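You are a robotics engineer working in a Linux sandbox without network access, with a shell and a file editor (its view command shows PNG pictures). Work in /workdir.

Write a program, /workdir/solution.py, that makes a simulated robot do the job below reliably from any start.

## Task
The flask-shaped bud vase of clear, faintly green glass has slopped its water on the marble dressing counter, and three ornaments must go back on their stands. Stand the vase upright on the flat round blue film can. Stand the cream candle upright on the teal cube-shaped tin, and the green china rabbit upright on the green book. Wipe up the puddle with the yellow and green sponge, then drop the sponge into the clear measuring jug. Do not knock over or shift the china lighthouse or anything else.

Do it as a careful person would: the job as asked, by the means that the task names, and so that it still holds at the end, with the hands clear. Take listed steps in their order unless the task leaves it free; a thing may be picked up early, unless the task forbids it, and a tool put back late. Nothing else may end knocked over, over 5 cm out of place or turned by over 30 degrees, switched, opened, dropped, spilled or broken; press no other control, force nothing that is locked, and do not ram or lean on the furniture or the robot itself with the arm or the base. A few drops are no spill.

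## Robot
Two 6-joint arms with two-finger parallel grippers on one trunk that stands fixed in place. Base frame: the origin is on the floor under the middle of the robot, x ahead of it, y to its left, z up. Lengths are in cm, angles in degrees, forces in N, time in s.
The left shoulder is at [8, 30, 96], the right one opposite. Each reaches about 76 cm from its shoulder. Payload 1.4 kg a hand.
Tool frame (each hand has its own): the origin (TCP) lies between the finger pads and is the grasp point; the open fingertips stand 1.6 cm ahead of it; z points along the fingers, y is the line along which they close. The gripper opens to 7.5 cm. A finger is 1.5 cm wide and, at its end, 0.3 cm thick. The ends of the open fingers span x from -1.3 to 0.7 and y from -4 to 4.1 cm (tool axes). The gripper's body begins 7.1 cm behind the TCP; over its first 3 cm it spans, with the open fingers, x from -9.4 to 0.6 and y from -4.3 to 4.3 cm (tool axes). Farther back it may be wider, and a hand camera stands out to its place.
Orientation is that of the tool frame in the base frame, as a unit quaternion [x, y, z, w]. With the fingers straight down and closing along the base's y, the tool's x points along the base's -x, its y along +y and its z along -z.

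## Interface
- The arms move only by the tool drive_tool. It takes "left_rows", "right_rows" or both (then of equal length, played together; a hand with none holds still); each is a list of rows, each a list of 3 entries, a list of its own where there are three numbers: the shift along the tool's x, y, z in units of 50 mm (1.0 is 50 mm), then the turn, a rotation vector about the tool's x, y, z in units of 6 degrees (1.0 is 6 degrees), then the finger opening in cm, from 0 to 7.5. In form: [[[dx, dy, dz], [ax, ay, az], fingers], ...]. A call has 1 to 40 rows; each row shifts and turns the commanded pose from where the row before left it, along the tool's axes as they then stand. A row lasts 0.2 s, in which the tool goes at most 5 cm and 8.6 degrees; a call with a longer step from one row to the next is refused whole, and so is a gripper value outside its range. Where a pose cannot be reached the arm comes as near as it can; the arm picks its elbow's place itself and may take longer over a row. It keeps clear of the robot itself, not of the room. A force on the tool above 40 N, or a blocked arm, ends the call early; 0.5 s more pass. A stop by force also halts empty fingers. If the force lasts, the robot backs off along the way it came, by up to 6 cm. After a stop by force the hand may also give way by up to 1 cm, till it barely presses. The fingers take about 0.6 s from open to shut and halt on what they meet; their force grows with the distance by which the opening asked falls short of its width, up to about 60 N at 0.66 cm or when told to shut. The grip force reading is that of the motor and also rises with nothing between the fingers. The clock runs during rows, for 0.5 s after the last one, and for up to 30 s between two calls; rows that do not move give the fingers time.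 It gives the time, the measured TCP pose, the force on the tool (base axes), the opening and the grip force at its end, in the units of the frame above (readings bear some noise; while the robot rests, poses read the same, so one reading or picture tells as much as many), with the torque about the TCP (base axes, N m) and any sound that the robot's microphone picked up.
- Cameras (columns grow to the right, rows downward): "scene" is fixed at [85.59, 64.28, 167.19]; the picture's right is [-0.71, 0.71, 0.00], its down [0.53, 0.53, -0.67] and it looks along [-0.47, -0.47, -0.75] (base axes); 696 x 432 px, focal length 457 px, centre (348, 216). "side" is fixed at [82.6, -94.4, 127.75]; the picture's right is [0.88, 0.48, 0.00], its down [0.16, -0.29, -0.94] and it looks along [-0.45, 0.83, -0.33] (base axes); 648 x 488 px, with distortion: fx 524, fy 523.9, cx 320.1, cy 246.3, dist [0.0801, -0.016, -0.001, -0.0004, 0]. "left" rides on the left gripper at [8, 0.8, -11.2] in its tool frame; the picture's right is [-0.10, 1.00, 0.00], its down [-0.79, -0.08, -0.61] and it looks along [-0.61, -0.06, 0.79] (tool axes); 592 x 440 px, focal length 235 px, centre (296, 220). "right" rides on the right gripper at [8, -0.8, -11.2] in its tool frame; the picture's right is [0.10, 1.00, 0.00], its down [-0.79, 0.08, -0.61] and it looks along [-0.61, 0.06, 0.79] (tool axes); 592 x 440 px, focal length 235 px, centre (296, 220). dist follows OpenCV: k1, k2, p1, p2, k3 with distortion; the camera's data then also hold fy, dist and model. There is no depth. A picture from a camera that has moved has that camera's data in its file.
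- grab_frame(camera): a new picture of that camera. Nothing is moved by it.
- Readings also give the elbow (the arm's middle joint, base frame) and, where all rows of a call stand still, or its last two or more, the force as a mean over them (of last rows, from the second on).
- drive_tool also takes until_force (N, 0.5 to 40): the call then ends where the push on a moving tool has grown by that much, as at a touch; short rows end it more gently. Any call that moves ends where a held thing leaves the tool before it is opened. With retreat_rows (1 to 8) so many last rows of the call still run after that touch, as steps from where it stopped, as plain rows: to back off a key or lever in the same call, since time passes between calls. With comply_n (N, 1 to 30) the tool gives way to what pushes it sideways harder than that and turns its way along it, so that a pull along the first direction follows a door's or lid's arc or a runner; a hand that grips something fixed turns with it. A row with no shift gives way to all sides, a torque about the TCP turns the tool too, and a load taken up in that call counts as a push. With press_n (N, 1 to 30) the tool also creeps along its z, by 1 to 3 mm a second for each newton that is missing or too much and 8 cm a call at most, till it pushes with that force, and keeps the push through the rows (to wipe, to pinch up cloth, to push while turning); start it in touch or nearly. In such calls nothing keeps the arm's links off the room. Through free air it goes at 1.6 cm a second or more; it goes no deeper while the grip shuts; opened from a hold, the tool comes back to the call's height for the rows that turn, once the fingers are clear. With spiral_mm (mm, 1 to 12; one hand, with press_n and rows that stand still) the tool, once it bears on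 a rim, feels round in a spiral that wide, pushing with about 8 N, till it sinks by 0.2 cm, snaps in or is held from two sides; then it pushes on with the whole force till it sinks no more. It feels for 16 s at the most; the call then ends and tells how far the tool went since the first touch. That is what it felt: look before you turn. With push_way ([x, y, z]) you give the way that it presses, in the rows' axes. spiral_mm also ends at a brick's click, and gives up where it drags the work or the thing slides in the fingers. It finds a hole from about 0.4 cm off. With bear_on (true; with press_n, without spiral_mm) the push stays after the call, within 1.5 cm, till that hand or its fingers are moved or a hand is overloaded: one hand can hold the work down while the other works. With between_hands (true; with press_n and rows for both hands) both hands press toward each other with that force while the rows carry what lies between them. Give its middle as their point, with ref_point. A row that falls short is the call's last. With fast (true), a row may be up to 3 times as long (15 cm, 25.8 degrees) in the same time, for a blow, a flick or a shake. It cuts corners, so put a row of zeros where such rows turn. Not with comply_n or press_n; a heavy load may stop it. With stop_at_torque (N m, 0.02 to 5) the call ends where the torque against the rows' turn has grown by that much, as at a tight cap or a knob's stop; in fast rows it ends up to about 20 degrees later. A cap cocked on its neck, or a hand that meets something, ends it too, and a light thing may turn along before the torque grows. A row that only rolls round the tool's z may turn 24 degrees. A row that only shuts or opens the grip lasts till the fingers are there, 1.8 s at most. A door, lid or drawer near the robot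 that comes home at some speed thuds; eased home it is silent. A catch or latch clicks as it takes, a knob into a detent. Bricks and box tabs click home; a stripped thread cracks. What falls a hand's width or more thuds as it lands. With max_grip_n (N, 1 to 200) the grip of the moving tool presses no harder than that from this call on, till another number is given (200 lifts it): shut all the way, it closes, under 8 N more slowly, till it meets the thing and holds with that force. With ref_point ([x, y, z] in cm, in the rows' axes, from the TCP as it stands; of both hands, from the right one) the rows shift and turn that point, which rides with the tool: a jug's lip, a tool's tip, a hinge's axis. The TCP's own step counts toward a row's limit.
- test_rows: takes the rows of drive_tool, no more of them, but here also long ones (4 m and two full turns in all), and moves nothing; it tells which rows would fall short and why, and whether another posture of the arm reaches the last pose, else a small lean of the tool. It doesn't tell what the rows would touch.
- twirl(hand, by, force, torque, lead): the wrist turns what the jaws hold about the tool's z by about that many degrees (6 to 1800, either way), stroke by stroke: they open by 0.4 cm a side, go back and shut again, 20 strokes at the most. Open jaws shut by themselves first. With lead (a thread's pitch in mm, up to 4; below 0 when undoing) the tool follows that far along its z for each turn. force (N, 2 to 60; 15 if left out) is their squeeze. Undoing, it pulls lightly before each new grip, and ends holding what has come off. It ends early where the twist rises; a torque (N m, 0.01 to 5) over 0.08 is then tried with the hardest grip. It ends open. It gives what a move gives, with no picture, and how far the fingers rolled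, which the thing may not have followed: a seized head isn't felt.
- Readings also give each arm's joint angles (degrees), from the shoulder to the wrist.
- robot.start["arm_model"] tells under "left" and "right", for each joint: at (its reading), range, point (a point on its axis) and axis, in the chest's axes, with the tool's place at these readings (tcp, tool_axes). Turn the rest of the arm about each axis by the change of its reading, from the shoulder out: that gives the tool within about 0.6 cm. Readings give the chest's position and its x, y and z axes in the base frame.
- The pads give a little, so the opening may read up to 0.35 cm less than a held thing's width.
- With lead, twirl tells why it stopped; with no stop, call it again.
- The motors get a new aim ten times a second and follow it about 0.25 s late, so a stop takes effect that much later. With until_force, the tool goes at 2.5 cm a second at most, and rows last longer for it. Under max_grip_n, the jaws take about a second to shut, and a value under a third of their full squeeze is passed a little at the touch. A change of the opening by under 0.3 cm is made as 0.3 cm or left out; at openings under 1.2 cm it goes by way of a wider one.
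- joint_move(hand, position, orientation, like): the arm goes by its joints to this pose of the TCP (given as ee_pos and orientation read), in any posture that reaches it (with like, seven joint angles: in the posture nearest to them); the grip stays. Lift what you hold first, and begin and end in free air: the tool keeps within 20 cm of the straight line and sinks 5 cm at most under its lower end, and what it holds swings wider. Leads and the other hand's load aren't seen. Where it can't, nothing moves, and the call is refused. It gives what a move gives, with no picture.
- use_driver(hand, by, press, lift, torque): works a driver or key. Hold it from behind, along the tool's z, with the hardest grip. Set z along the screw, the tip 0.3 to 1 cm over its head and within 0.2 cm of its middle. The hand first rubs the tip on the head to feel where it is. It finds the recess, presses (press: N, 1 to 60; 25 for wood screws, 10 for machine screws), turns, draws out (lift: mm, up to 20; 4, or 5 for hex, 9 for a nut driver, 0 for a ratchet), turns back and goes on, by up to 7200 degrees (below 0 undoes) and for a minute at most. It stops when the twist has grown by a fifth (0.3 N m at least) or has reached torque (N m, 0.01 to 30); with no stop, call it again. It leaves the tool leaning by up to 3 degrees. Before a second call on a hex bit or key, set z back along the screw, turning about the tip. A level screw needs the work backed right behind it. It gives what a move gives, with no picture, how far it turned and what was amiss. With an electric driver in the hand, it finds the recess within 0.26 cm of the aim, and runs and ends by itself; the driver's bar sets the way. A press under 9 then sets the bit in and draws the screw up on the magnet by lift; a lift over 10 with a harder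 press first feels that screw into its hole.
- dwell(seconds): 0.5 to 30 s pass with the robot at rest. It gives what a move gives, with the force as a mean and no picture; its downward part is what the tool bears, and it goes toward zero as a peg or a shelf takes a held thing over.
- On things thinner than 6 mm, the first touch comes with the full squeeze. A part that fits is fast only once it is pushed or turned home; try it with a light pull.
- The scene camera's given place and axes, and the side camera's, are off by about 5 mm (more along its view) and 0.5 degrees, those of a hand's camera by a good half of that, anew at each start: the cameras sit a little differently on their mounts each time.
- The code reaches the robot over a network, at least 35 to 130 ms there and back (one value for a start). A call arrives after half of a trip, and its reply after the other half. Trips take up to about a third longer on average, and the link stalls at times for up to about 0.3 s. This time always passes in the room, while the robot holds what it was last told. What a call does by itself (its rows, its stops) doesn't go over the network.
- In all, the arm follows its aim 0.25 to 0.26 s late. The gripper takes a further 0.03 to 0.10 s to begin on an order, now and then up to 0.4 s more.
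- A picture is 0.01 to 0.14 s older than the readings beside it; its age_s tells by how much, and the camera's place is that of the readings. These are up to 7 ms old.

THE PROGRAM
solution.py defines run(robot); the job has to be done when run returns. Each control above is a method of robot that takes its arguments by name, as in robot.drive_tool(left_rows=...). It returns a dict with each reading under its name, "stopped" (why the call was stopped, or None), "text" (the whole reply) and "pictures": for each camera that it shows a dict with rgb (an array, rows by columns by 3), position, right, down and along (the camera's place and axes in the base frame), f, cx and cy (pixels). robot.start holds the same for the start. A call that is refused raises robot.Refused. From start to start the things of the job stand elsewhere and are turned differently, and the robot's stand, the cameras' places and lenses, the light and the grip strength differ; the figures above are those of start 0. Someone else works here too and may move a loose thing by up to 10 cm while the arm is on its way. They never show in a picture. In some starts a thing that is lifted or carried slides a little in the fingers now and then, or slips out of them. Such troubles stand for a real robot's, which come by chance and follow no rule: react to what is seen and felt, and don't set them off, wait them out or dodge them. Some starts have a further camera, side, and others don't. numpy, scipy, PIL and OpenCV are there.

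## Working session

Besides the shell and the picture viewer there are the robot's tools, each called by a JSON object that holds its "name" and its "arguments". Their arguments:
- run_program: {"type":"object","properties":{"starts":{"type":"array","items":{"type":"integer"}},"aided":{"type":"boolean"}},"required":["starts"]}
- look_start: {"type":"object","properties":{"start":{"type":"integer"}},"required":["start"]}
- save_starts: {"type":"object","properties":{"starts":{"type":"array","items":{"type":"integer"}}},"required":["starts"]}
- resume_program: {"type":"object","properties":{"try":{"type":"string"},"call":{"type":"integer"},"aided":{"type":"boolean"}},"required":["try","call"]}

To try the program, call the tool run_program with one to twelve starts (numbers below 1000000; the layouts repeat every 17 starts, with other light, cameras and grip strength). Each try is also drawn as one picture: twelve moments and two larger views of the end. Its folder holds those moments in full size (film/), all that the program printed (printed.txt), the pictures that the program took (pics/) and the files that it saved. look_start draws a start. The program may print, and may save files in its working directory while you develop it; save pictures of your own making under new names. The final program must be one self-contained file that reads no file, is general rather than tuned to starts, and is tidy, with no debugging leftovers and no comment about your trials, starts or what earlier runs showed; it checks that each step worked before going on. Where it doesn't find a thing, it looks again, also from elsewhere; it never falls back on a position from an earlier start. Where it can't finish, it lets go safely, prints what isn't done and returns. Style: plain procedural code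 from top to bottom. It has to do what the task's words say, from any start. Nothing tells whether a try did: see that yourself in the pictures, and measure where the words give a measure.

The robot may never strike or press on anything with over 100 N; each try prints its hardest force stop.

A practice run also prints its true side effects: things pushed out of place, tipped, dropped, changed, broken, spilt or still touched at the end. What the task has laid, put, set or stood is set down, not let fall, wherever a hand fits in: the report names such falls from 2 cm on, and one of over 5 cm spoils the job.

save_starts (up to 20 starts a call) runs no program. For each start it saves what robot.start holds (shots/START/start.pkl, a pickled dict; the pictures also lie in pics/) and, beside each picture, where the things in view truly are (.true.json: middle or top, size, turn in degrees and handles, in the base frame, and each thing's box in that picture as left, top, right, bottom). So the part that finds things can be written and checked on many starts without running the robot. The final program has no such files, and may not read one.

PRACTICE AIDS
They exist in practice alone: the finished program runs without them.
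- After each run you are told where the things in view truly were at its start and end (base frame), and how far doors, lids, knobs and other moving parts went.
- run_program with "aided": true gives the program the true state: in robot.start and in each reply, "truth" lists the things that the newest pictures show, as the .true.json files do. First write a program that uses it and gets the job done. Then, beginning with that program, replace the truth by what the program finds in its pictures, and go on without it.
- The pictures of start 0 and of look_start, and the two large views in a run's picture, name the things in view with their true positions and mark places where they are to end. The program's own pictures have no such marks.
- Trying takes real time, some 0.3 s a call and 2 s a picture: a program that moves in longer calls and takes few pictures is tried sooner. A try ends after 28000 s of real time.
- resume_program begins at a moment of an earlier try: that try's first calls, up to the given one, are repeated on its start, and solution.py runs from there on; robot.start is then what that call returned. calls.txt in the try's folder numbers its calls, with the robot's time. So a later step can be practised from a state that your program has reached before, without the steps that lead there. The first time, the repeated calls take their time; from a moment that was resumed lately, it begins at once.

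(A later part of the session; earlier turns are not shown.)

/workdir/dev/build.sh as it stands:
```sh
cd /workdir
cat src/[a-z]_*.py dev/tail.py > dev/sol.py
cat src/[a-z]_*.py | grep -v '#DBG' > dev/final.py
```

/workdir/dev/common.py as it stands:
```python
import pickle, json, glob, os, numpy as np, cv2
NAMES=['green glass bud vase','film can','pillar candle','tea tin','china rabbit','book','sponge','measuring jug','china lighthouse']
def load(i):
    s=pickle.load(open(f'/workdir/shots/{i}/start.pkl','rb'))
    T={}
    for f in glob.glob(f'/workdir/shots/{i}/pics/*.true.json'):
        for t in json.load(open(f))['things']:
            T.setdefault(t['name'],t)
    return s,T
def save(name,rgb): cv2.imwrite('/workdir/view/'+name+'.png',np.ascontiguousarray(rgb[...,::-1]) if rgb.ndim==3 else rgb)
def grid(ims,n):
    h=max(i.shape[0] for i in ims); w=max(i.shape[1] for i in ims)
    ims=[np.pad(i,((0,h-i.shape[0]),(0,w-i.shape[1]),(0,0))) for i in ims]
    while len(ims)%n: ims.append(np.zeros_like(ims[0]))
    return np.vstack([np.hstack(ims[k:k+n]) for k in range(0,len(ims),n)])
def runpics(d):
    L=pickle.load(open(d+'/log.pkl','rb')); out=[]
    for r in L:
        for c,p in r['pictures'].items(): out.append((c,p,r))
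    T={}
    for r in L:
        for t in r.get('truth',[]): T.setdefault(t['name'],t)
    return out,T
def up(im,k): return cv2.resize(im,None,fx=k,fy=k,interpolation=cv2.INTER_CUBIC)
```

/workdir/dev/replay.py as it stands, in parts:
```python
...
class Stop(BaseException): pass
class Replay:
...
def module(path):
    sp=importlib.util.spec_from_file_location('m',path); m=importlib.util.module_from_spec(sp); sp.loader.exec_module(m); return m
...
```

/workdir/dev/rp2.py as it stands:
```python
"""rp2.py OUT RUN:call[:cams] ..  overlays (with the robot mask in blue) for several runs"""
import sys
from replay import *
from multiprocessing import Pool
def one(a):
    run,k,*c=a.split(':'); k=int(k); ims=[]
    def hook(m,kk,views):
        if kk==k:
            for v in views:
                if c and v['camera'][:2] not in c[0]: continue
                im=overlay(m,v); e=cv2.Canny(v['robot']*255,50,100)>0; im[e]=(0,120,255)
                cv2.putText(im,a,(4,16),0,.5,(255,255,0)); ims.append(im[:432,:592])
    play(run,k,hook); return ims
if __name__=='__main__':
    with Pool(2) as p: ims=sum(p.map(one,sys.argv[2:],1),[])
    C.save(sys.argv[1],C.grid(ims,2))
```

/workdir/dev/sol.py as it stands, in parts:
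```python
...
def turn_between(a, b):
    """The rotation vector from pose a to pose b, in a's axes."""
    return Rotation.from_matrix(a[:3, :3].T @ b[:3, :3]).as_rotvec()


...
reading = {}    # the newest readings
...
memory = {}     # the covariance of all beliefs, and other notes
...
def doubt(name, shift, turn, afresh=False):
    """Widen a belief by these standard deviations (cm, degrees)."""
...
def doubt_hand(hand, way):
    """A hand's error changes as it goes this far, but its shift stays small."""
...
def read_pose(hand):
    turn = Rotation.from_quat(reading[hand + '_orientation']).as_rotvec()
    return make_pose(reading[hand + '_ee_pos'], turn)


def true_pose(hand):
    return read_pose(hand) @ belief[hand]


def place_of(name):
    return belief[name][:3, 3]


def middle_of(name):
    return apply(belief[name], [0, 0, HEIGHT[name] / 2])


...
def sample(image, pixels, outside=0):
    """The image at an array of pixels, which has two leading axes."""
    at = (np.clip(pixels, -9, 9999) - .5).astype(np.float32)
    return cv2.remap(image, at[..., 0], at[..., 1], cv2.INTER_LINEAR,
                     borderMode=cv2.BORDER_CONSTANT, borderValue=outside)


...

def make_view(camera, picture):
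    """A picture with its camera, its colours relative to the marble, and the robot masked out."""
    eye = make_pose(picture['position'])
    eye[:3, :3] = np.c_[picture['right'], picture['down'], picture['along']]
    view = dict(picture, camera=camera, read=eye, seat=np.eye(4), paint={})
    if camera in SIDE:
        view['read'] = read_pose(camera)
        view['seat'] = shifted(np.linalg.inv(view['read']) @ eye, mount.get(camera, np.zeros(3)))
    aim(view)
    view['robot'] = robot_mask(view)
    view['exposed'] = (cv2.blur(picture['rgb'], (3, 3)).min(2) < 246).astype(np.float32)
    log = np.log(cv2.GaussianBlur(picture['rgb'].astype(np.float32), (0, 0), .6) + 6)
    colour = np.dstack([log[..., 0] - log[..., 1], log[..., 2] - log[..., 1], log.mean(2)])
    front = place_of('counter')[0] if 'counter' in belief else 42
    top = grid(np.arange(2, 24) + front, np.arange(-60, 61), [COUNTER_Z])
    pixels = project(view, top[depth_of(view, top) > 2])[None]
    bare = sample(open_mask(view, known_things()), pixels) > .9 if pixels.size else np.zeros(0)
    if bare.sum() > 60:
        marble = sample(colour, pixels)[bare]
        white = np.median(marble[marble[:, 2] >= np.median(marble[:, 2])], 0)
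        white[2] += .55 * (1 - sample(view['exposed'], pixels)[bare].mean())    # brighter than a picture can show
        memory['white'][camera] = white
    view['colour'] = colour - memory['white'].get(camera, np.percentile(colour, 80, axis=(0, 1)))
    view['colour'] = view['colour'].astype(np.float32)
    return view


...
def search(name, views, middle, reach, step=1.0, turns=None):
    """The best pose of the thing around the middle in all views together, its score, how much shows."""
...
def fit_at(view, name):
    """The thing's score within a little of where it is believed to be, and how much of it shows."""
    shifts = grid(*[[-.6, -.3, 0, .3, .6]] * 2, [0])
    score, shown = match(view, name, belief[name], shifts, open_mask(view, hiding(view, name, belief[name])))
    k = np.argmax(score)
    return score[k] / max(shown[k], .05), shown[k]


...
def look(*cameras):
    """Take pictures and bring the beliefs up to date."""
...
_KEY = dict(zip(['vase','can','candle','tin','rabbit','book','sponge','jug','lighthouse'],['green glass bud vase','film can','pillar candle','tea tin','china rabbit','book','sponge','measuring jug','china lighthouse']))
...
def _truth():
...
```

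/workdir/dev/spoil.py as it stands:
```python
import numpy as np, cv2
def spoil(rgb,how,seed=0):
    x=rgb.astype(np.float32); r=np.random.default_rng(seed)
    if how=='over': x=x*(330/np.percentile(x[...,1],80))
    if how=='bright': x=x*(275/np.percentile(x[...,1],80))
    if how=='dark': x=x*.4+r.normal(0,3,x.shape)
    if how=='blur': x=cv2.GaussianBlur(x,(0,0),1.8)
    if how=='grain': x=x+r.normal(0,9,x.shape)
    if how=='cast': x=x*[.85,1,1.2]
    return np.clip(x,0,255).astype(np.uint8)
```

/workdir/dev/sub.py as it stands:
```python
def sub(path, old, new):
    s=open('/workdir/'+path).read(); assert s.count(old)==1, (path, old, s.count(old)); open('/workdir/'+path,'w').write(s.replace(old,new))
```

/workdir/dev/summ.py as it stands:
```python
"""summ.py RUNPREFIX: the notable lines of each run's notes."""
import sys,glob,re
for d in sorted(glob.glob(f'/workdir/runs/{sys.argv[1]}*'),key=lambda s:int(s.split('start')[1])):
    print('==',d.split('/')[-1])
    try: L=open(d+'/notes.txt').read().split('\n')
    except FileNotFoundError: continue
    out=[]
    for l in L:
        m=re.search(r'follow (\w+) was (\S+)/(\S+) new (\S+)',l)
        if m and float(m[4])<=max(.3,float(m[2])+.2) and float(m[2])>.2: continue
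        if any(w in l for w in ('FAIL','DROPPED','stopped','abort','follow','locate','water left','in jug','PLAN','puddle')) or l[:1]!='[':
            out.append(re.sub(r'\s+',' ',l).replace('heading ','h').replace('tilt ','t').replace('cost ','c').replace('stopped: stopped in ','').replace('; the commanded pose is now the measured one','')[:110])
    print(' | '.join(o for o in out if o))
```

{"name": "run_program", "arguments": {"starts": [100005,260015,270016,170007,320020,110001,160006,290018], "aided": true}}

```text
start 100005: the program ran to its end; ended at 281 s after 195 calls; force stops 0; side effects: none; picture: runs/017_start100005/film.png
truly, at the start (base frame, cm): green glass bud vase middle [62.0, 5.4, 87.5], turned 93.0 degrees; film can middle [65.0, 17.0, 82.0], turned 0.0 degrees; pillar candle middle [54.6, -2.9, 86.0], turned 168.0 degrees; tea tin middle [63.0, -23.3, 85.0], turned 158.0 degrees; china rabbit middle [48.7, -21.5, 86.0], turned 84.0 degrees; book middle [57.8, -50.1, 82.3], turned -24.0 degrees; sponge middle [50.4, 25.2, 82.7]; measuring jug middle [54.5, 50.9, 88.3], turned 90.0 degrees; china lighthouse middle [63.4, -10.6, 87.3], turned 81.0 degrees; photo scanner scan key middle [75.0, -21.0, 86.4], slid to -0.0 (shut 0.0, open 0.4); mounted photo middle [75.5, -36.0, 81.1], turned -93.0 degrees; penlight battery middle [77.0, 29.8, 82.1], turned 0.0 degrees; penlight battery middle [77.0, 33.8, 82.1], turned 0.0 degrees; battery tray middle [77.0, 36.0, 81.6], turned -90.0 degrees; penlight battery middle [77.0, 37.8, 82.1], turned 0.0 degrees; penny coin middle [58.0, 64.0, 81.5], turned -78.0 degrees
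truly, at the end (base frame, cm): green glass bud vase middle [65.5, 17.0, 89.4], turned 103.0 degrees; film can middle [65.0, 17.0, 82.0], turned 0.0 degrees; pillar candle middle [63.5, -24.0, 94.0], turned 168.0 degrees; tea tin middle [63.0, -23.3, 85.0], turned 158.0 degrees; china rabbit middle [57.0, -50.7, 88.5], turned 74.0 degrees; book middle [57.8, -50.1, 82.3], turned -24.0 degrees; sponge middle [55.3, 49.8, 86.2]; measuring jug middle [54.5, 50.9, 88.3], turned 90.0 degrees; china lighthouse middle [63.4, -10.6, 87.3], turned 81.0 degrees
truly, parts that move: photo scanner scan key slides from 0 (shut) to 4 (open) mm: -0 at the start, -0 to -0 on the way, -0 at the end; keepsakes top drawer slides from 0 (shut) to 360 (open) mm: 0 at the start, 0 to 0 on the way, 0 at the end; photo scanner lamp carriage slides from 0 (shut) to 230 (open) mm: 0 at the start, 0 to 0 on the way, 0 at the end; photo scanner lid turns from 0 (shut) to 100 (open) degrees: -0 at the start, -0 to -0 on the way, -0 at the end; hair dryer switch turns from 0 (shut) to 100 (open) degrees: 0 at the start, 0 to 0 on the way, 0 at the end; packing top drawer slides from 0 (shut) to 360 (open) mm: 0 at the start, 0 to 0 on the way, 0 at the end; moisture meter power key slides from 0 (shut) to 4 (open) mm: -0 at the start, -0 to -0 on the way, -0 at the end; keepsakes second drawer slides from 0 (shut) to 360 (open) mm: 0 at the start, 0 to 0 on the way, 0 at the end
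[10]    FAIL close_in vase
All done.
calls 196 cpu 71 sim 279.0

start 260015: the program ran to its end; ended at 267 s after 183 calls; force stops 0; side effects: none; picture: runs/017_start260015/film.png
truly, at the start (base frame, cm): green glass bud vase middle [55.5, -2.7, 87.5], turned 150.0 degrees; film can middle [55.0, 12.0, 82.0], turned 0.0 degrees; pillar candle middle [44.4, -14.3, 86.0], turned -180.0 degrees; tea tin middle [53.9, -28.8, 85.0], turned -175.0 degrees; china rabbit middle [38.6, -26.2, 86.0], turned -32.0 degrees; book middle [46.7, -47.0, 82.3], turned 122.0 degrees; sponge middle [40.9, 20.4, 82.7]; measuring jug middle [50.8, 41.3, 88.3], turned 162.0 degrees; china lighthouse middle [53.1, -18.7, 87.3], turned 111.0 degrees; penny coin middle [48.0, 59.0, 81.5], turned -78.0 degrees; photo scanner scan key middle [65.0, -26.0, 86.4], slid to -0.0 (shut 0.0, open 0.4); penlight battery middle [67.0, 28.8, 82.1], turned 0.0 degrees; mounted photo middle [65.5, -41.0, 81.1], turned -93.0 degrees; penlight battery middle [67.0, 32.8, 82.1], turned 0.0 degrees; battery tray middle [67.0, 31.0, 81.6], turned -90.0 degrees; nickel coin middle [52.6, 59.2, 81.5], turned 8.0 degrees
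truly, at the end (base frame, cm): green glass bud vase middle [54.5, 12.9, 89.4], turned 150.0 degrees; film can middle [55.0, 12.0, 82.0], turned 0.0 degrees; pillar candle middle [54.1, -28.8, 94.0], turned -179.0 degrees; tea tin middle [53.9, -28.8, 85.0], turned -175.0 degrees; china rabbit middle [46.6, -47.1, 88.5], turned -62.0 degrees; book middle [46.7, -47.0, 82.3], turned 122.0 degrees; sponge middle [51.4, 40.8, 86.2]; measuring jug middle [50.8, 41.3, 88.3], turned 162.0 degrees; china lighthouse middle [53.1, -18.7, 87.3], turned 111.0 degrees; penny coin middle [48.0, 59.0, 81.5], turned -78.0 degrees; photo scanner scan key middle [65.0, -26.0, 86.4], slid to -0.0 (shut 0.0, open 0.4)
truly, parts that move: photo scanner scan key slides from 0 (shut) to 4 (open) mm: -0 at the start, -0 to -0 on the way, -0 at the end; photo scanner lamp carriage slides from 0 (shut) to 230 (open) mm: 0 at the start, 0 to 0 on the way, 0 at the end; keepsakes top drawer slides from 0 (shut) to 360 (open) mm: 0 at the start, 0 to 0 on the way, 0 at the end; photo scanner lid turns from 0 (shut) to 100 (open) degrees: -0 at the start, -0 to -0 on the way, -0 at the end; hair dryer switch turns from 0 (shut) to 100 (open) degrees: 0 at the start, 0 to 0 on the way, 0 at the end; moisture meter power key slides from 0 (shut) to 4 (open) mm: -0 at the start, -0 to -0 on the way, -0 at the end; packing top drawer slides from 0 (shut) to 360 (open) mm: 0 at the start, 0 to 0 on the way, 0 at the end
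[10]    FAIL close_in vase
All done.
calls 184 cpu 67 sim 265.5

start 270016: the program ran to its end; ended at 349 s after 244 calls; force stops 0; side effects: none; picture: runs/017_start270016/film.png
truly, at the start (base frame, cm): green glass bud vase middle [54.3, -1.0, 87.5], turned 16.0 degrees; film can middle [59.3, 19.7, 82.0], turned 95.0 degrees; pillar candle middle [43.6, -2.5, 86.0], turned 167.0 degrees; tea tin middle [59.5, -23.2, 85.0], turned 95.0 degrees; china rabbit middle [43.7, -16.6, 86.0], turned 126.0 degrees; book middle [52.7, -40.0, 82.3], turned -51.0 degrees; sponge middle [42.6, 21.3, 82.7]; measuring jug middle [57.2, 50.2, 88.3], turned 3.0 degrees; china lighthouse middle [57.7, -11.3, 87.3], turned -173.0 degrees; photo scanner scan key middle [70.0, -21.0, 86.4], slid to -0.0 (shut 0.0, open 0.4); mounted photo middle [70.5, -36.0, 81.1], turned -93.0 degrees; penlight battery middle [72.0, 29.8, 82.1], turned 0.0 degrees; penlight battery middle [72.0, 33.8, 82.1], turned 0.0 degrees; battery tray middle [72.0, 36.0, 81.6], turned -90.0 degrees; penlight battery middle [72.0, 37.8, 82.1], turned 0.0 degrees; penlight battery middle [72.0, 41.8, 82.1], turned 0.0 degrees
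truly, at the end (base frame, cm): green glass bud vase middle [58.7, 19.9, 89.4], turned 30.0 degrees; film can middle [59.3, 19.7, 82.0], turned 95.0 degrees; pillar candle middle [60.3, -23.3, 94.0], turned 167.0 degrees; tea tin middle [59.5, -23.2, 85.0], turned 95.0 degrees; china rabbit middle [53.1, -39.9, 88.5], turned 115.0 degrees; book middle [52.7, -40.0, 82.3], turned -51.0 degrees; sponge middle [53.8, 49.4, 86.2]; measuring jug middle [57.2, 50.2, 88.3], turned 3.0 degrees; china lighthouse middle [57.7, -11.3, 87.3], turned -173.0 degrees
truly, parts that move: photo scanner scan key slides from 0 (shut) to 4 (open) mm: -0 at the start, -0 to -0 on the way, -0 at the end; keepsakes top drawer slides from 0 (shut) to 360 (open) mm: 0 at the start, 0 to 0 on the way, 0 at the end; photo scanner lamp carriage slides from 0 (shut) to 230 (open) mm: 0 at the start, 0 to 0 on the way, 0 at the end; photo scanner lid turns from 0 (shut) to 100 (open) degrees: -0 at the start, -0 to -0 on the way, -0 at the end; hair dryer switch turns from 0 (shut) to 100 (open) degrees: 0 at the start, 0 to 0 on the way, 0 at the end; moisture meter power key slides from 0 (shut) to 4 (open) mm: -0 at the start, -0 to -0 on the way, -0 at the end; packing top drawer slides from 0 (shut) to 360 (open) mm: 0 at the start, 0 to 0 on the way, 0 at the end
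[19]    FAIL close_in vase
[145]    FAIL close_in rabbit
All done.
calls 245 cpu 82 sim 347.0

start 170007: the program ran to its end; ended at 251 s after 180 calls; force stops 0; side effects: none; picture: runs/017_start170007/film.png
truly, at the start (base frame, cm): green glass bud vase middle [54.4, -12.8, 87.5], turned 109.0 degrees; film can middle [53.9, 9.9, 82.0], turned 178.0 degrees; pillar candle middle [40.9, -9.8, 86.0], turned -97.0 degrees; tea tin middle [52.9, -30.4, 85.0], turned 170.0 degrees; china rabbit middle [40.2, -26.8, 86.0], turned -159.0 degrees; book middle [48.4, -49.6, 82.3], turned 48.0 degrees; sponge middle [41.6, 24.3, 82.7]; measuring jug middle [42.2, 48.4, 88.3], turned 144.0 degrees; china lighthouse middle [56.2, -3.2, 87.3], turned 168.0 degrees; penlight battery middle [67.0, 29.8, 82.1], turned 0.0 degrees; penlight battery middle [67.0, 33.8, 82.1], turned 0.0 degrees; battery tray middle [67.0, 36.0, 81.6], turned -90.0 degrees; penlight battery middle [67.0, 37.8, 82.1], turned 0.0 degrees; penlight battery middle [67.0, 41.8, 82.1], turned 0.0 degrees; certificate card middle [66.0, 15.0, 81.2], turned -86.0 degrees; certificate card middle [66.0, 15.0, 81.1], turned -90.0 degrees
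truly, at the end (base frame, cm): green glass bud vase middle [54.2, 10.6, 89.4], turned 120.0 degrees; film can middle [53.9, 9.9, 82.0], turned 177.0 degrees; pillar candle middle [53.4, -30.6, 94.0], turned -98.0 degrees; tea tin middle [52.9, -30.4, 85.0], turned 170.0 degrees; china rabbit middle [48.6, -49.7, 88.5], turned -159.0 degrees; book middle [48.4, -49.6, 82.3], turned 48.0 degrees; sponge middle [43.2, 47.7, 86.2]; measuring jug middle [42.2, 48.4, 88.3], turned 144.0 degrees; china lighthouse middle [56.2, -3.2, 87.3], turned 168.0 degrees
truly, parts that move: photo scanner scan key slides from 0 (shut) to 4 (open) mm: -0 at the start, -0 to -0 on the way, -0 at the end; photo scanner lamp carriage slides from 0 (shut) to 230 (open) mm: 0 at the start, 0 to 0 on the way, 0 at the end; keepsakes top drawer slides from 0 (shut) to 360 (open) mm: 0 at the start, 0 to 0 on the way, 0 at the end; photo scanner lid turns from 0 (shut) to 100 (open) degrees: -0 at the start, -0 to -0 on the way, -0 at the end; hair dryer switch turns from 0 (shut) to 100 (open) degrees: 0 at the start, 0 to 0 on the way, 0 at the end; packing top drawer slides from 0 (shut) to 360 (open) mm: 0 at the start, 0 to 0 on the way, 0 at the end; moisture meter power key slides from 0 (shut) to 4 (open) mm: -0 at the start, -0 to -0 on the way, -0 at the end
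[87]    FAIL facing was 0.54 new 0.71
[87]    FAIL close_in rabbit
All done.
calls 181 cpu 58 sim 249.8

start 320020: the program ran to its end; ended at 246 s after 172 calls; force stops 0; side effects: none; picture: runs/017_start320020/film.png
truly, at the start (base frame, cm): green glass bud vase middle [47.2, 3.1, 87.5], turned -52.0 degrees; film can middle [60.0, 22.0, 82.0], turned 0.0 degrees; pillar candle middle [42.1, -11.9, 86.0], turned 178.0 degrees; tea tin middle [59.6, -15.7, 85.0], turned -76.0 degrees; china rabbit middle [46.2, -19.1, 86.0], turned 88.0 degrees; book middle [52.2, -42.1, 82.3], turned -88.0 degrees; sponge middle [48.2, 28.7, 82.7]; measuring jug middle [48.3, 56.1, 88.3], turned 169.0 degrees; china lighthouse middle [61.3, 1.3, 87.3], turned -165.0 degrees; mounted photo middle [70.5, -31.0, 81.1], turned -93.0 degrees; photo scanner scan key middle [70.0, -16.0, 86.4], slid to -0.0 (shut 0.0, open 0.4); penlight battery middle [72.0, 34.8, 82.1], turned 0.0 degrees; certificate card middle [71.0, 20.0, 81.2], turned -86.0 degrees; certificate card middle [71.0, 20.0, 81.1], turned -90.0 degrees; penlight battery middle [72.0, 38.8, 82.1], turned 0.0 degrees; battery tray middle [72.0, 41.0, 81.6], turned -90.0 degrees
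truly, at the end (base frame, cm): green glass bud vase middle [61.0, 22.0, 89.4], turned -52.0 degrees; film can middle [60.0, 22.0, 82.0], turned 0.0 degrees; pillar candle middle [60.2, -15.8, 94.0], turned -163.0 degrees; tea tin middle [59.6, -15.7, 85.0], turned -76.0 degrees; china rabbit middle [51.5, -43.0, 88.5], turned 88.0 degrees; book middle [52.2, -42.1, 82.3], turned -88.0 degrees; sponge middle [50.4, 55.0, 86.2]; measuring jug middle [48.3, 56.1, 88.3], turned 169.0 degrees; china lighthouse middle [61.3, 1.3, 87.3], turned -165.0 degrees
truly, parts that move: photo scanner scan key slides from 0 (shut) to 4 (open) mm: -0 at the start, -0 to -0 on the way, -0 at the end; keepsakes top drawer slides from 0 (shut) to 360 (open) mm: 0 at the start, 0 to 0 on the way, 0 at the end; photo scanner lamp carriage slides from 0 (shut) to 230 (open) mm: 0 at the start, 0 to 0 on the way, 0 at the end; photo scanner lid turns from 0 (shut) to 100 (open) degrees: -0 at the start, -0 to -0 on the way, -0 at the end; packing top drawer slides from 0 (shut) to 360 (open) mm: 0 at the start, 0 to 0 on the way, 0 at the end
All done.
calls 173 cpu 72 sim 243.9

start 110001: the program ran to its end; ended at 248 s after 170 calls; force stops 0; side effects: none; picture: runs/017_start110001/film.png
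truly, at the start (base frame, cm): green glass bud vase middle [62.0, 5.4, 87.5], turned 93.0 degrees; film can middle [65.0, 17.0, 82.0], turned 0.0 degrees; pillar candle middle [54.6, -2.9, 86.0], turned 168.0 degrees; tea tin middle [63.0, -23.3, 85.0], turned 158.0 degrees; china rabbit middle [48.7, -21.5, 86.0], turned 84.0 degrees; book middle [57.8, -50.1, 82.3], turned -24.0 degrees; sponge middle [50.4, 25.2, 82.7]; measuring jug middle [54.5, 50.9, 88.3], turned 90.0 degrees; china lighthouse middle [63.4, -10.6, 87.3], turned 81.0 degrees; photo scanner scan key middle [75.0, -21.0, 86.4], slid to -0.0 (shut 0.0, open 0.4); mounted photo middle [75.5, -36.0, 81.1], turned -93.0 degrees; penlight battery middle [77.0, 29.8, 82.1], turned 0.0 degrees; penlight battery middle [77.0, 33.8, 82.1], turned 0.0 degrees; battery tray middle [77.0, 36.0, 81.6], turned -90.0 degrees; penlight battery middle [77.0, 37.8, 82.1], turned 0.0 degrees; penny coin middle [58.0, 64.0, 81.5], turned -78.0 degrees
truly, at the end (base frame, cm): green glass bud vase middle [65.3, 16.6, 89.4], turned 93.0 degrees; film can middle [65.0, 17.0, 82.0], turned 0.0 degrees; pillar candle middle [63.4, -23.3, 94.0], turned 169.0 degrees; tea tin middle [63.0, -23.3, 85.0], turned 157.0 degrees; china rabbit middle [57.4, -50.6, 88.5], turned 75.0 degrees; book middle [57.8, -50.1, 82.3], turned -24.0 degrees; sponge middle [54.8, 49.3, 86.0]; measuring jug middle [54.5, 50.9, 88.3], turned 90.0 degrees; china lighthouse middle [63.4, -10.6, 87.3], turned 81.0 degrees
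truly, parts that move: photo scanner scan key slides from 0 (shut) to 4 (open) mm: -0 at the start, -0 to -0 on the way, -0 at the end; keepsakes top drawer slides from 0 (shut) to 360 (open) mm: 0 at the start, 0 to 0 on the way, 0 at the end; photo scanner lamp carriage slides from 0 (shut) to 230 (open) mm: 0 at the start, 0 to 0 on the way, 0 at the end; photo scanner lid turns from 0 (shut) to 100 (open) degrees: -0 at the start, -0 to -0 on the way, -0 at the end; hair dryer switch turns from 0 (shut) to 100 (open) degrees: 0 at the start, 0 to 0 on the way, 0 at the end; packing top drawer slides from 0 (shut) to 360 (open) mm: 0 at the start, 0 to 0 on the way, 0 at the end; moisture meter power key slides from 0 (shut) to 4 (open) mm: -0 at the start, -0 to -0 on the way, -0 at the end
All done.
calls 171 cpu 64 sim 247.0

start 160006: the program ran to its end; ended at 240 s after 173 calls; force stops 0; side effects: none; picture: runs/017_start160006/film.png
truly, at the start (base frame, cm): green glass bud vase middle [50.5, -9.3, 87.5], turned 105.0 degrees; film can middle [65.0, 12.0, 82.0], turned 0.0 degrees; pillar candle middle [48.7, -21.7, 86.0], turned -167.0 degrees; tea tin middle [60.6, -28.0, 85.0], turned 149.0 degrees; china rabbit middle [46.6, -30.7, 86.0], turned -160.0 degrees; book middle [52.6, -55.3, 82.3], turned 151.0 degrees; sponge middle [53.3, 25.1, 82.7]; measuring jug middle [55.3, 44.1, 88.3], turned -9.0 degrees; china lighthouse middle [60.5, -6.2, 87.3], turned -174.0 degrees; penny coin middle [58.0, 59.0, 81.5], turned -78.0 degrees; photo scanner scan key middle [75.0, -26.0, 86.4], slid to -0.0 (shut 0.0, open 0.4); penlight battery middle [77.0, 28.8, 82.1], turned 0.0 degrees; penlight battery middle [77.0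, 32.8, 82.1], turned 0.0 degrees; battery tray middle [77.0, 31.0, 81.6], turned -90.0 degrees; nickel coin middle [62.6, 59.2, 81.5], turned 8.0 degrees; penlight battery middle [77.0, 24.8, 82.1], turned 0.0 degrees
truly, at the end (base frame, cm): green glass bud vase middle [65.6, 12.1, 89.4], turned 105.0 degrees; film can middle [65.0, 12.0, 82.0], turned 0.0 degrees; pillar candle middle [60.7, -28.4, 94.0], turned -114.0 degrees; tea tin middle [60.6, -28.0, 85.0], turned 149.0 degrees; china rabbit middle [51.8, -54.4, 88.5], turned -157.0 degrees; book middle [52.6, -55.3, 82.3], turned 151.0 degrees; sponge middle [54.1, 44.4, 85.9]; measuring jug middle [55.4, 44.1, 88.3], turned -9.0 degrees; china lighthouse middle [60.5, -6.2, 87.3], turned -174.0 degrees
truly, parts that move: photo scanner scan key slides from 0 (shut) to 4 (open) mm: -0 at the start, -0 to -0 on the way, -0 at the end; keepsakes top drawer slides from 0 (shut) to 360 (open) mm: 0 at the start, 0 to 0 on the way, 0 at the end; photo scanner lamp carriage slides from 0 (shut) to 230 (open) mm: 0 at the start, 0 to 0 on the way, 0 at the end; photo scanner lid turns from 0 (shut) to 100 (open) degrees: -0 at the start, -0 to -0 on the way, -0 at the end; packing top drawer slides from 0 (shut) to 360 (open) mm: 0 at the start, 0 to 0 on the way, 0 at the end; moisture meter power key slides from 0 (shut) to 4 (open) mm: -0 at the start, -0 to -0 on the way, -0 at the end
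All done.
calls 174 cpu 60 sim 239.5

start 290018: the program ran to its end; ended at 257 s after 178 calls; force stops 0; side effects: none; picture: runs/017_start290018/film.png
truly, at the start (base frame, cm): green glass bud vase middle [44.3, -3.3, 87.5], turned -96.0 degrees; film can middle [54.0, 15.1, 82.0], turned -91.0 degrees; pillar candle middle [43.2, -13.6, 86.0], turned -158.0 degrees; tea tin middle [52.6, -25.3, 85.0], turned -2.0 degrees; china rabbit middle [37.0, -24.5, 86.0], turned 154.0 degrees; book middle [42.4, -52.0, 82.3], turned -49.0 degrees; sponge middle [39.3, 25.7, 82.7]; measuring jug middle [48.0, 47.2, 88.3], turned 159.0 degrees; china lighthouse middle [54.4, -10.2, 87.3], turned 125.0 degrees; photo scanner scan key middle [65.0, -21.0, 86.4], slid to -0.0 (shut 0.0, open 0.4); mounted photo middle [65.5, -36.0, 81.1], turned -93.0 degrees; penlight battery middle [67.0, 29.8, 82.1], turned 0.0 degrees; penlight battery middle [67.0, 33.8, 82.1], turned 0.0 degrees; battery tray middle [67.0, 36.0, 81.6], turned -90.0 degrees; penlight battery middle [67.0, 37.8, 82.1], turned 0.0 degrees; penlight battery middle [67.0, 41.8, 82.1], turned 0.0 degrees
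truly, at the end (base frame, cm): green glass bud vase middle [54.4, 15.3, 89.4], turned -93.0 degrees; film can middle [54.0, 15.1, 82.0], turned -91.0 degrees; pillar candle middle [53.4, -25.5, 94.0], turned -134.0 degrees; tea tin middle [52.6, -25.3, 85.0], turned -2.0 degrees; china rabbit middle [42.8, -52.2, 88.5], turned 154.0 degrees; book middle [42.4, -52.0, 82.3], turned -49.0 degrees; sponge middle [48.8, 46.0, 86.2]; measuring jug middle [48.0, 47.2, 88.3], turned 159.0 degrees; china lighthouse middle [54.4, -10.2, 87.3], turned 125.0 degrees
truly, parts that move: photo scanner scan key slides from 0 (shut) to 4 (open) mm: -0 at the start, -0 to -0 on the way, -0 at the end; keepsakes top drawer slides from 0 (shut) to 360 (open) mm: 0 at the start, 0 to 0 on the way, 0 at the end; photo scanner lamp carriage slides from 0 (shut) to 230 (open) mm: 0 at the start, 0 to 0 on the way, 0 at the end; photo scanner lid turns from 0 (shut) to 100 (open) degrees: -0 at the start, -0 to -0 on the way, -0 at the end; moisture meter power key slides from 0 (shut) to 4 (open) mm: -0 at the start, -0 to -0 on the way, -0 at the end; packing top drawer slides from 0 (shut) to 360 (open) mm: 0 at the start, 0 to 0 on the way, 0 at the end
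[47]    FAIL close_in candle
All done.
calls 179 cpu 63 sim 255.4
```

```bash
cd /workdir/dev; python events.py $(cd ../runs; ls -d 017*) | grep -v 'sponge was held'; python - <<'E'
import glob,re,numpy as np
E={}; cnt=[]
for d in sorted(glob.glob('/workdir/runs/017*/notes.txt')):
    for l in open(d):
        if 'PLAN' in l: name=l.split()[2]
        m=re.search(r'entry (\d) \[(.*)\]',l)
        if m: E.setdefault((name,int(m[1])),[]).append(np.array(m[2].split(),float))
    cnt.append(open(d).read().count('line up'))
for k in sorted(E): a=np.array(E[k]); print(k,len(a),'|y| med/max',np.median(abs(a[:,1])).round(2),abs(a[:,1]).max(),'|x| max',abs(a[:,0]).max())
print(cnt)
E
awk -F'[][]' '($2>=8 && $2<=20) || ($2>=135 && $2<=146)' ../runs/017_start270016/notes.txt | grep -v 'way ' | sed -E 's/(book|can|tin|spon|ligh|jug):[^ ]* //g' | cut -c1-160; python summ.py 017_start270016
```

```text
017_start100005
   8 vase MOVED [62.   5.4 87.5] (call 7) -> [56.5  7.7 87.5] tilt 0 yaw 93.0 93.0 hand at 10
017_start110001
017_start160006
017_start170007
017_start260015
   8 vase MOVED [55.5 -2.7 87.5] (call 7) -> [49.6 -0.8 87.6] tilt 0 yaw 150.0 148.0 hand at 10
017_start270016
   53 vase was held [60.4 20.6 89.8] (call 52) -> [61.5 20.4 89.4] tilt 0 yaw 16.0 25.0 hand at 1
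   93 vase was held [58.9 19.8 90.8] (call 92) -> [58.7 19.9 89.4] tilt 0 yaw 25.0 30.0 hand at 4
   143 rabbit MOVED [ 43.7 -16.6  86. ] (call 142) -> [ 45.5 -22.5  86. ] tilt 0 yaw 126.0 123.0 hand at 9
017_start290018
   45 candle MOVED [ 43.2 -13.6  86. ] (call 44) -> [ 46.7 -17.5  86. ] tilt 0 yaw -158.0 -131.0 hand at 13
017_start320020
('candle', 0) 8 |y| med/max 0.36 0.82 |x| max 0.77
('candle', 1) 8 |y| med/max 0.1 0.37 |x| max 0.51
('candle', 2) 8 |y| med/max 0.06 0.25 |x| max 0.52
('candle', 3) 8 |y| med/max 0.06 0.17 |x| max 0.29
('candle', 4) 8 |y| med/max 0.06 0.2 |x| max 0.32
('rabbit', 0) 8 |y| med/max 0.48 0.85 |x| max 0.29
('rabbit', 1) 8 |y| med/max 0.2 0.28 |x| max 0.66
('rabbit', 2) 8 |y| med/max 0.22 0.3 |x| max 0.66
('rabbit', 3) 8 |y| med/max 0.12 0.36 |x| max 0.39
('rabbit', 4) 8 |y| med/max 0.1 0.16 |x| max 0.22
('sponge', 0) 8 |y| med/max 0.31 0.9 |x| max 1.25
('sponge', 1) 8 |y| med/max 0.16 0.38 |x| max 0.45
('sponge', 2) 8 |y| med/max 0.1 0.15 |x| max 0.49
('sponge', 3) 8 |y| med/max 0.06 0.12 |x| max 0.32
('sponge', 4) 8 |y| med/max 0.03 0.21 |x| max 0.2
('vase', 0) 10 |y| med/max 0.41 0.63 |x| max 1.24
('vase', 1) 10 |y| med/max 0.18 0.3 |x| max 1.22
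('vase', 2) 10 |y| med/max 0.11 0.25 |x| max 0.32
('vase', 3) 10 |y| med/max 0.04 0.27 |x| max 0.26
('vase', 4) 9 |y| med/max 0.07 0.18 |x| max 0.38
[14, 12, 16, 15, 15, 27, 14, 16]
[10]   look lesc  rabb:0.7 vase:0.7 cand:0.6 | [ 0.5  0.4 -0.2] [-1.5  1.1  0.9]
[10]    entry 0 [ 0.69 -0.4  -3.67]
[10]    line up [ 0.69 -0.4  -3.67]
[11]    line up [-0.38 -0.41 -0.08]
[12]    line up [0.16 0.14 0.04]
[13]   look le  rabb:0.9 vase:0.5[,1.2,-0.8,-0.,] cand:0.8 | [ 0.5  0.3 -0.3] [-1.1  1.3  1.1]
[13]    entry 1 [ 1.22  0.01 -0.98]
[13]    line up [ 1.22  0.01 -0.98]
[14]    line up [ 0.1  -0.   -0.14]
[15]   look le  rabb:0.8 vase:0.5[,1.4,-0.9,-0.,] cand:0.6 | [ 0.4  0.3 -0.3] [-1.   1.6  1.1]
[15]    entry 2 [ 0.16  0.01 -4.04]
[17]   look le  vase:0.4[,1.5,-0.9,-0.,] cand:0.4 | [ 0.4  0.3 -0.4] [-1.2  1.7  1.1]
[17]    entry 3 [-0.14 -0.   -3.9 ]
[19]   look le  vase:0.4[,1.7,-1.,-0.,] | [ 0.4  0.2 -0.4] [-1.7  1.7  1.3]
[19]    abort: moved [ 1.8 -1.  -0. ] swung 0
[19]    FAIL close_in vase
[135]    eased [ 60.2  -23.58  94.88] w 5.0 g 23.5 F [1.9, -0.4, -2.2] true [60.1, -23.3, 94.1] tilt 2 foot [89.0, 99.2]
[139]    unchanged can 0.64/0.68
[139]    follow tin was 0.59/0.77 new 0.43 [ 4.3  0.  -0.1]
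[139]   look risc  rabb:0.8 cand:0.7 | [-0.  -0.2  0.1] [ 1.9 -0.6 -1.7]
[142]   look risc  rabb:0.8 vase:0.9 cand:0.7 | [ 0.4 -0.3 -0.6] [ 1.9  0.6 -1.2]
[142] PLAN rabbit right cost 2.8 heading 71 tilt 35 
[145]    follow rabbit was -0.50/2.00 new 0.77 [ 1.7 -6.   0. ]
[145]    unchanged candle 0.50/1.90
[145]   look risc  rabb:0.8 vase:0.8 cand:0.5 | [ 0.4 -0.4  0.1] [ 0.9  2.2 -1.3]
[145]    abort: moved [ 2.  -5.9  0. ] swung 10
[145]    FAIL close_in rabbit
== 017_start270016
[7] puddle [44.5 9.2 81. ] core 0.70 area 56.0 | [7] PLAN vase left c0.9 h-30 t42  | [19] abort: moved [ 1.8 -1. -0. ] swung 0 | [19] FAIL close_in vase | [23] PLAN vase left c0.4 h-30 t42  | [59] follow vase was -0.09/0.73 new 0.01 [-2.6 1.4 -0. ] | [59] PLAN vase left c0.3 h-11 t42  | [100] follow vase was 0.20/0.63 new 0.17 [ 0.1 -0.1 0. ] | [100] PLAN candle right c0.3 h-0 t42  | [142] PLAN rabbit right c2.8 h71 t35  | [145] follow rabbit was -0.50/2.00 new 0.77 [ 1.7 -6. 0. ] | [145] abort: moved [ 2. -5.9 0. ] swung 10 | [145] FAIL close_in rabbit | [149] PLAN rabbit right c2.7 h62 t35  | [191] puddle [45.3 9.2 81. ] core 0.68 area 66.0625 | [193] PLAN sponge left c4.9 h-84 t14  | [226] water left 0.0 seen 1.00 | [241] in jug 0.46/2.00 | All done.
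```

```bash
cd /workdir/dev; python rp2.py a 017_start270016:10:le 017_start270016:13:le 017_start270016:17:le 017_start270016:19:le; awk -F'[][]' '($2>=23 && $2<=59)' ../runs/017_start270016/notes.txt | grep -v 'way \|line up' | sed -E 's/(book|can|tin|spon|ligh|jug|rabb|cand):[^ ]* //g' | cut -c1-160
```

```text
[23]   look lesc  vase:0.8 | [ 0.8  0.1 -0.5] [-0.8  1.   0. ]
[23] PLAN vase left cost 0.4 heading -30 tilt 42 
[26]   look lesc  vase:0.7 | [ 0.5  0.5 -0.3] [-1.5  1.3  0.8]
[26]    entry 0 [-0.79  0.5  -3.26]
[28]   look le  vase:0.4[,1.3,-0.9,-0.,] | [ 0.5  0.4 -0.3] [-1.3  1.5  0.9]
[28]    entry 1 [ 1.18  0.   -0.98]
[30]   look le  vase:0.5[,1.3,-0.9,-0.,] | [ 0.4  0.4 -0.4] [-1.3  1.7  0.8]
[30]    entry 2 [-0.18 -0.16 -3.69]
[33]   look le  vase:0.5[,1.4,-0.9,-0.,] | [ 0.5  0.3 -0.3] [-1.3  1.7  1.1]
[33]    entry 3 [-0.12 -0.27 -3.79]
[35]   look le  vase:0.5[,1.7,-1.1,-0.,] | [ 0.5  0.2 -0.4] [-1.7  1.6  1.2]
[35]    entry 4 [ 0.38  0.   -0.25]
[36]    before grip [55.82 -2.07 89.83] w 7.51 g 0.2 F [-9.7, 5.8, -1.2] 
[37]    gripped [55.93 -2.08 89.99] w 3.26 g 23.2 F [-2.3, 2.7, 0.7] 
[39]    lifted [55.71 -1.87 92.63] w 3.26 g 23.3 F [-3.1, 2.2, -4.4] true [54.0, -0.8, 90.2] tilt 2 foot [83.5, 96.8]
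[41]   look lesc  vase:0.6[,1.1,-0.6,0.6] | [ 0.5  0.5 -0.4] [-1.7  1.8  0.7] lean 5
[41]    slid 1.3
[42]    over [60.39 19.17 94.44] w 3.26 g 23.2 F [5.6, -0.9, -0.7] true [58.6, 19.6, 92.0] tilt 4 foot [85.2, 98.8]
[44]   look lesc  vase:0.4[,1.7,-1.,,1.1] | [0.4 0.4 0.1] [-0.4  1.7  0.3] lean 3
[45]    over [60.14 20.11 92.26] w 3.26 g 23.1 F [-2.0, 0.1, -1.6] true [58.1, 20.8, 90.1] tilt 2 foot [83.4, 96.8]
[47]   look lesc  vase:0.3[,2.,-1.2,1.1] | [0.3 0.4 0.1] [-0.   1.7  0.4] lean 1
[48]    lower 1.26 [60.47 20.12 91.8 ] w 3.26 g 23.2 F [1.7, 0.0, 0.4] true [58.3, 20.8, 89.6] tilt 3 foot [82.9, 96.3]
[49]    lower 1.33 [61.07 20.01 91.87] w 3.26 g 23.2 F [0.3, -0.7, 4.1] true [58.9, 20.8, 89.6] tilt 5 foot [82.8, 96.5]
[50]    lower 1.48 [61.7  20.01 92.  ] w 3.26 g 22.6 F [-0.3, -0.6, 5.5] true [59.6, 20.7, 89.7] tilt 7 foot [82.7, 96.7]
[51]    lower 1.60 [62.4  19.89 92.09] w 3.26 g 23.0 F [0.7, -0.2, 7.2] true [60.4, 20.6, 89.8] tilt 9 foot [82.6, 96.9]
[52]    eased [62.39 19.92 92.13] w 3.26 g 23.4 F [-1.1, -0.6, 3.7] true [60.4, 20.6, 89.8] tilt 9 foot [82.6, 96.9]
[56]    follow vase was 0.26/0.76 new 0.27 [ 0.4 -0.  -0. ]
[56]   look lesc  vase:0.3[,1.4,-0.7,-0.,] | [ 0.7  0.2 -0.1] [-0.8  0.7  0.1]
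[59]    follow vase was -0.09/0.73 new 0.01 [-2.6  1.4 -0. ]
[59]   look lesc  vase:-0.1[,1.4,-0.7,-0.,] | [ 0.6  0.2 -0.5] [-0.6  1.2 -0.3]
[59] PLAN vase left cost 0.3 heading -11 tilt 42 
```

View /workdir/view/a.png

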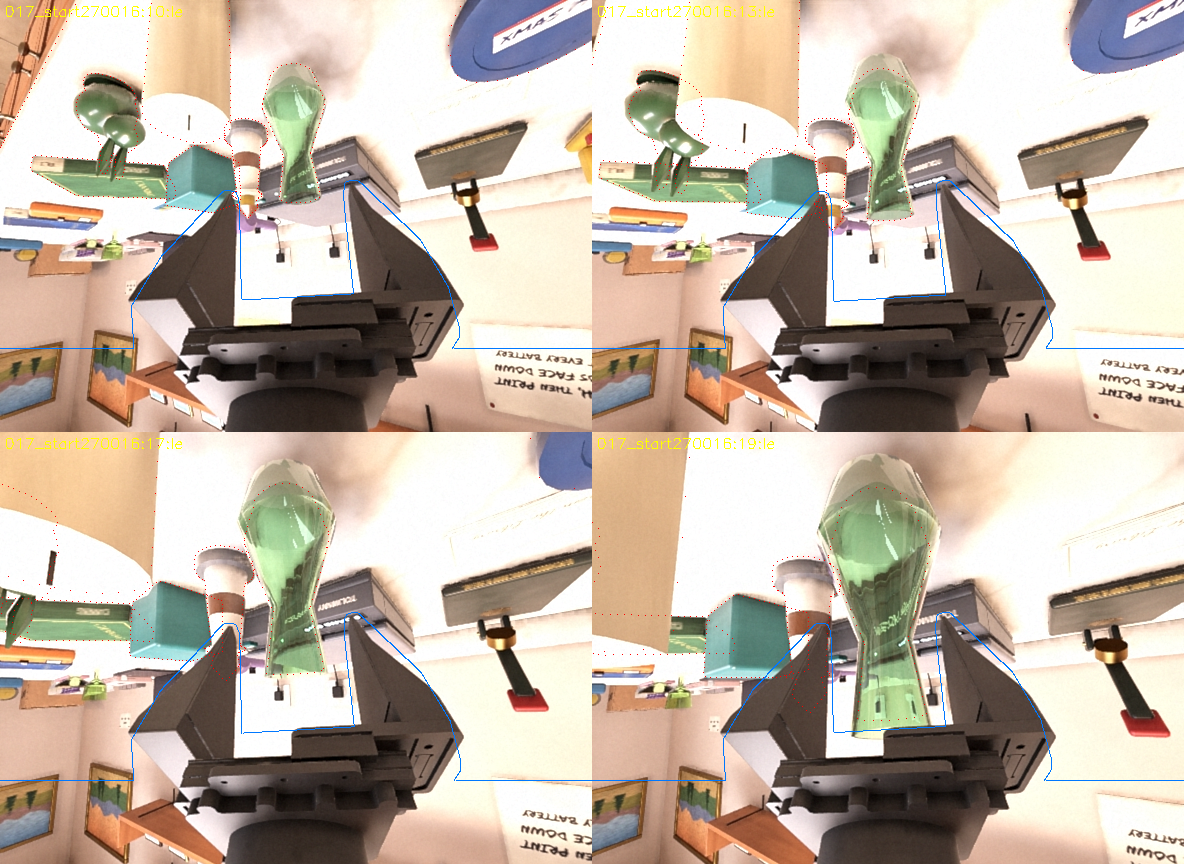

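```bash
cd /workdir/dev; cat > bench_make.py <<'E'
"""bench_make.py RUNPREFIX..: keep the state at each PLAN of recorded runs"""
from replay import *
from multiprocessing import Pool
import glob,copy,os
def one(run):
    path=f'/workdir/dev/bench/{run}.pkl'
    if os.path.exists(path): return
    m=module(f'/workdir/runs/{run}/solution.py'); log=pickle.load(open(f'/workdir/runs/{run}/log.pkl','rb')); out=[]; so=sys.stdout; tp=m.tell_plan
    def spy(name,hand,*a):
        st={s:copy.deepcopy({k:v for k,v in getattr(m,s).items() if k not in('pictures','sights','wet')}) for s in ('reading','belief','mount','memory')}
        out.append((len(m._LOG),name,hand,st,copy.deepcopy(m._TRUE)))
        if name=='sponge': raise Stop()
    m.tell_plan=spy
    try: m.run(Replay(log))
    except Stop: pass
    sys.stdout=so; pickle.dump(out,open(path,'wb'))
if __name__=='__main__':
    os.makedirs('/workdir/dev/bench',exist_ok=True)
    runs=[d.split('/')[-1] for a in sys.argv[1:] for d in sorted(glob.glob(f'/workdir/runs/{a}*'))]
    with Pool(2) as p: p.map(one,runs,1)
E
cat > bench.py <<'E'
"""bench.py [MODULE] [how]: error of each thing just before its grip, with this build's perception on the recorded approaches"""
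from replay import *
from spoil import spoil
from multiprocessing import Pool
import glob,copy,io
path=sys.argv[1] if len(sys.argv)>1 else '/workdir/dev/sol.py'; how=sys.argv[2] if len(sys.argv)>2 else ''
def one(f):
    run=f.split('/')[-1][:-4]; m=module(path); m.note=lambda *a:None; m.report=lambda v:None
    log=pickle.load(open(f'/workdir/runs/{run}/log.pkl','rb')); res=[]
    for k,name,hand,st,T in pickle.load(open(f,'rb')):
        for s in st: getattr(m,s).clear(); getattr(m,s).update(st[s])
        m.memory['sights']={n:{} for n in m.SHAPES}; m._TRUE.clear(); m._TRUE.update(T); t0=np.array(T[m._KEY[name]]['centre']); looks=0
        off=np.median([m.middle_of(n)-c for n,c in m._truth().items() if n in m.belief],0)
        while k<len(log):
            n,a,r=log[k]
            if n=='drive_tool':
                if 'max_grip_n' in a: break
                p=m.read_pose(hand); m.reading.update(r); m.doubt_hand(hand,np.linalg.norm(m.read_pose(hand)[:3,3]-p[:3,3])+np.degrees(np.linalg.norm(m.turn_between(p,m.read_pose(hand))))/3); k+=1
                if looks and m.true_pose(hand)[2,3]>103: looks=-99; break
            else:
                pics={}
                while log[k][0]=='grab_frame' and log[k][1]['camera'] not in pics:
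                    c=log[k][1]['camera']; pics[c]=dict(log[k][2]['pictures'][c])
                    if c in m.SIDE: pics[c]['rgb']=spoil(pics[c]['rgb'],how)
                    for t in log[k][2].get('truth') or []: m._TRUE[t['name']]=t
                    k+=1
                m.grab=lambda cams:[m.make_view(c,pics[c]) for c in cams]
                m.doubt(name,(.3,.3,0),(0,0,3 if name in m.PERIOD else 0)); views=m.look(*pics); looks+=1; sc=m.fit_at(views[0],name)[0]
        if looks>0 and np.linalg.norm(m._TRUE[m._KEY[name]]['centre']-t0)<.3 and m.place_of(name)[2]<82:
            e=(m.middle_of(name)-m._truth()[name]-off)*[1,1,0]; R=m.true_pose(hand)[:3,:3]
            res.append((run,name,e@np.cross(R[:,1],m.UP),e@R[:,1],sc))
    return res
if __name__=='__main__':
    with Pool(2) as p: R=sum(p.map(one,sorted(glob.glob('/workdir/dev/bench/*.pkl')),1),[])
    for name in ('vase','candle','rabbit','sponge'):
        S=[r for r in R if r[1]==name]; a=np.array([r[2:] for r in S])
        print(name,len(a),'along mean %.2f rms %.2f across rms %.2f score med %.2f min %.2f'%(a[:,0].mean(),np.sqrt((a[:,0]**2).mean()),np.sqrt((a[:,1]**2).mean()),np.median(a[:,2]),a[:,2].min()),[(r[0][:3]+'_'+r[0][9:],round(float(r[2]),1),round(float(r[3]),1)) for r in S if np.hypot(r[2],r[3])>.9])
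E
(timeout 575 python bench_make.py 017 016; ls bench | wc -l)
```

```text
20
```

```bash
cd /workdir/dev; cp sol.py sol_old.py; (python bench_make.py 012 > /tmp/bm.log 2>&1; ls bench | wc -l; time python bench.py /workdir/dev/sol_old.py)
```

```text
32
vase 38 along mean 0.26 rms 0.70 across rms 0.17 score med 0.80 min 0.40 [('016_100005', 1.1, 0.1), ('016_100005', 1.3, -0.0), ('016_100005', 2.5, -0.7), ('016_270016', 2.0, -0.0), ('017_270016', 2.2, 0.0)]
candle 33 along mean -0.20 rms 0.32 across rms 0.20 score med 0.63 min 0.19 [('017_100005', -1.1, 0.2)]
rabbit 33 along mean 0.10 rms 0.30 across rms 0.23 score med 0.73 min 0.60 []
sponge 31 along mean -0.54 rms 0.59 across rms 0.35 score med 0.99 min 0.65 [('012_70', -0.7, 0.6), ('016_100005', -1.0, -0.2), ('016_480035', -0.9, 0.1), ('017_270016', -1.2, 0.0)]
real	2m13.846s
user	4m11.355s
sys	0m6.425s
```

```bash
cd /workdir/dev
grep -n "exposed\|white" ../src/b_see.py; python - <<'E'
from sub import sub
sub('src/b_see.py','''        marble = sample(colour, pixels)[bare]
        white = np.median(marble[marble[:, 2] >= np.median(marble[:, 2])], 0)
        white[2] += .55 * (1 - sample(view['exposed'], pixels)[bare].mean())    # brighter than a picture can show
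        memory['white'][camera] = white
    view['colour'] = colour - memory['white'].get(camera, np.percentile(colour, 80, axis=(0, 1)))
    view['colour'] = view['colour'].astype(np.float32)
    return view
''','''        marble, true = sample(colour, pixels)[bare], sample(unclipped, pixels)[bare] > .99
        white = np.median(brighter_half(marble), 0)
        white[2] += .55 * (1 - sample(view['exposed'], pixels)[bare].mean())    # brighter than a picture can show
        if true.sum() > 20:
            white[:2] = np.median(brighter_half(marble[true]), 0)[:2]
        memory['white'][camera] = white
    colour -= memory['white'].get(camera, np.percentile(colour, 80, axis=(0, 1)))
    colour[..., :2] *= unclipped[..., None]
    view['colour'] = colour
    return view
''')
sub('src/b_see.py','''    view['exposed'] = (cv2.blur(picture['rgb'], (3, 3)).min(2) < 246).astype(np.float32)
''','''    smooth = cv2.blur(picture['rgb'], (3, 3))
    view['exposed'] = (smooth.min(2) < 246).astype(np.float32)
    unclipped = ((smooth.max(2) < 250) | (smooth.min(2) < 190)).astype(np.float32)
''')
sub('src/b_see.py','''def make_view(camera, picture):''','''def brighter_half(colours):
    return colours[colours[:, 2] >= np.median(colours[:, 2])]


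def make_view(camera, picture):''')
E
sh build.sh; cd /workdir/dev; python bench.py /workdir/dev/sol.py
```

```text
38:    memory.update(cover=np.eye(6 * len(SLOT)), white={}, usual={}, sights={}, lost=set(), wet=[],
165:    view['exposed'] = (cv2.blur(picture['rgb'], (3, 3)).min(2) < 246).astype(np.float32)
174:        white = np.median(marble[marble[:, 2] >= np.median(marble[:, 2])], 0)
175:        white[2] += .55 * (1 - sample(view['exposed'], pixels)[bare].mean())    # brighter than a picture can show
176:        memory['white'][camera] = white
177:    view['colour'] = colour - memory['white'].get(camera, np.percentile(colour, 80, axis=(0, 1)))
228:        if name == 'candle' and eye[2] > HEIGHT[name]:      # the top looks as white as the marble
256:    seen = sample(visible, pixels) * (sample(view['exposed'], pixels) if name in PALE else 1)
625:        seen = sample(open_mask(view, known_things()) * view['exposed'], pixels) > .9
vase 38 along mean 0.11 rms 0.47 across rms 0.19 score med 0.80 min 0.55 [('016_100005', 2.4, -0.7)]
candle 33 along mean -0.19 rms 0.33 across rms 0.19 score med 0.63 min -0.24 [('012_67', -1.3, 0.2)]
rabbit 33 along mean 0.09 rms 0.30 across rms 0.23 score med 0.76 min 0.61 []
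sponge 31 along mean -0.52 rms 0.56 across rms 0.35 score med 0.99 min 0.65 [('016_100005', -0.9, -0.2), ('016_480035', -0.9, 0.1)]
```

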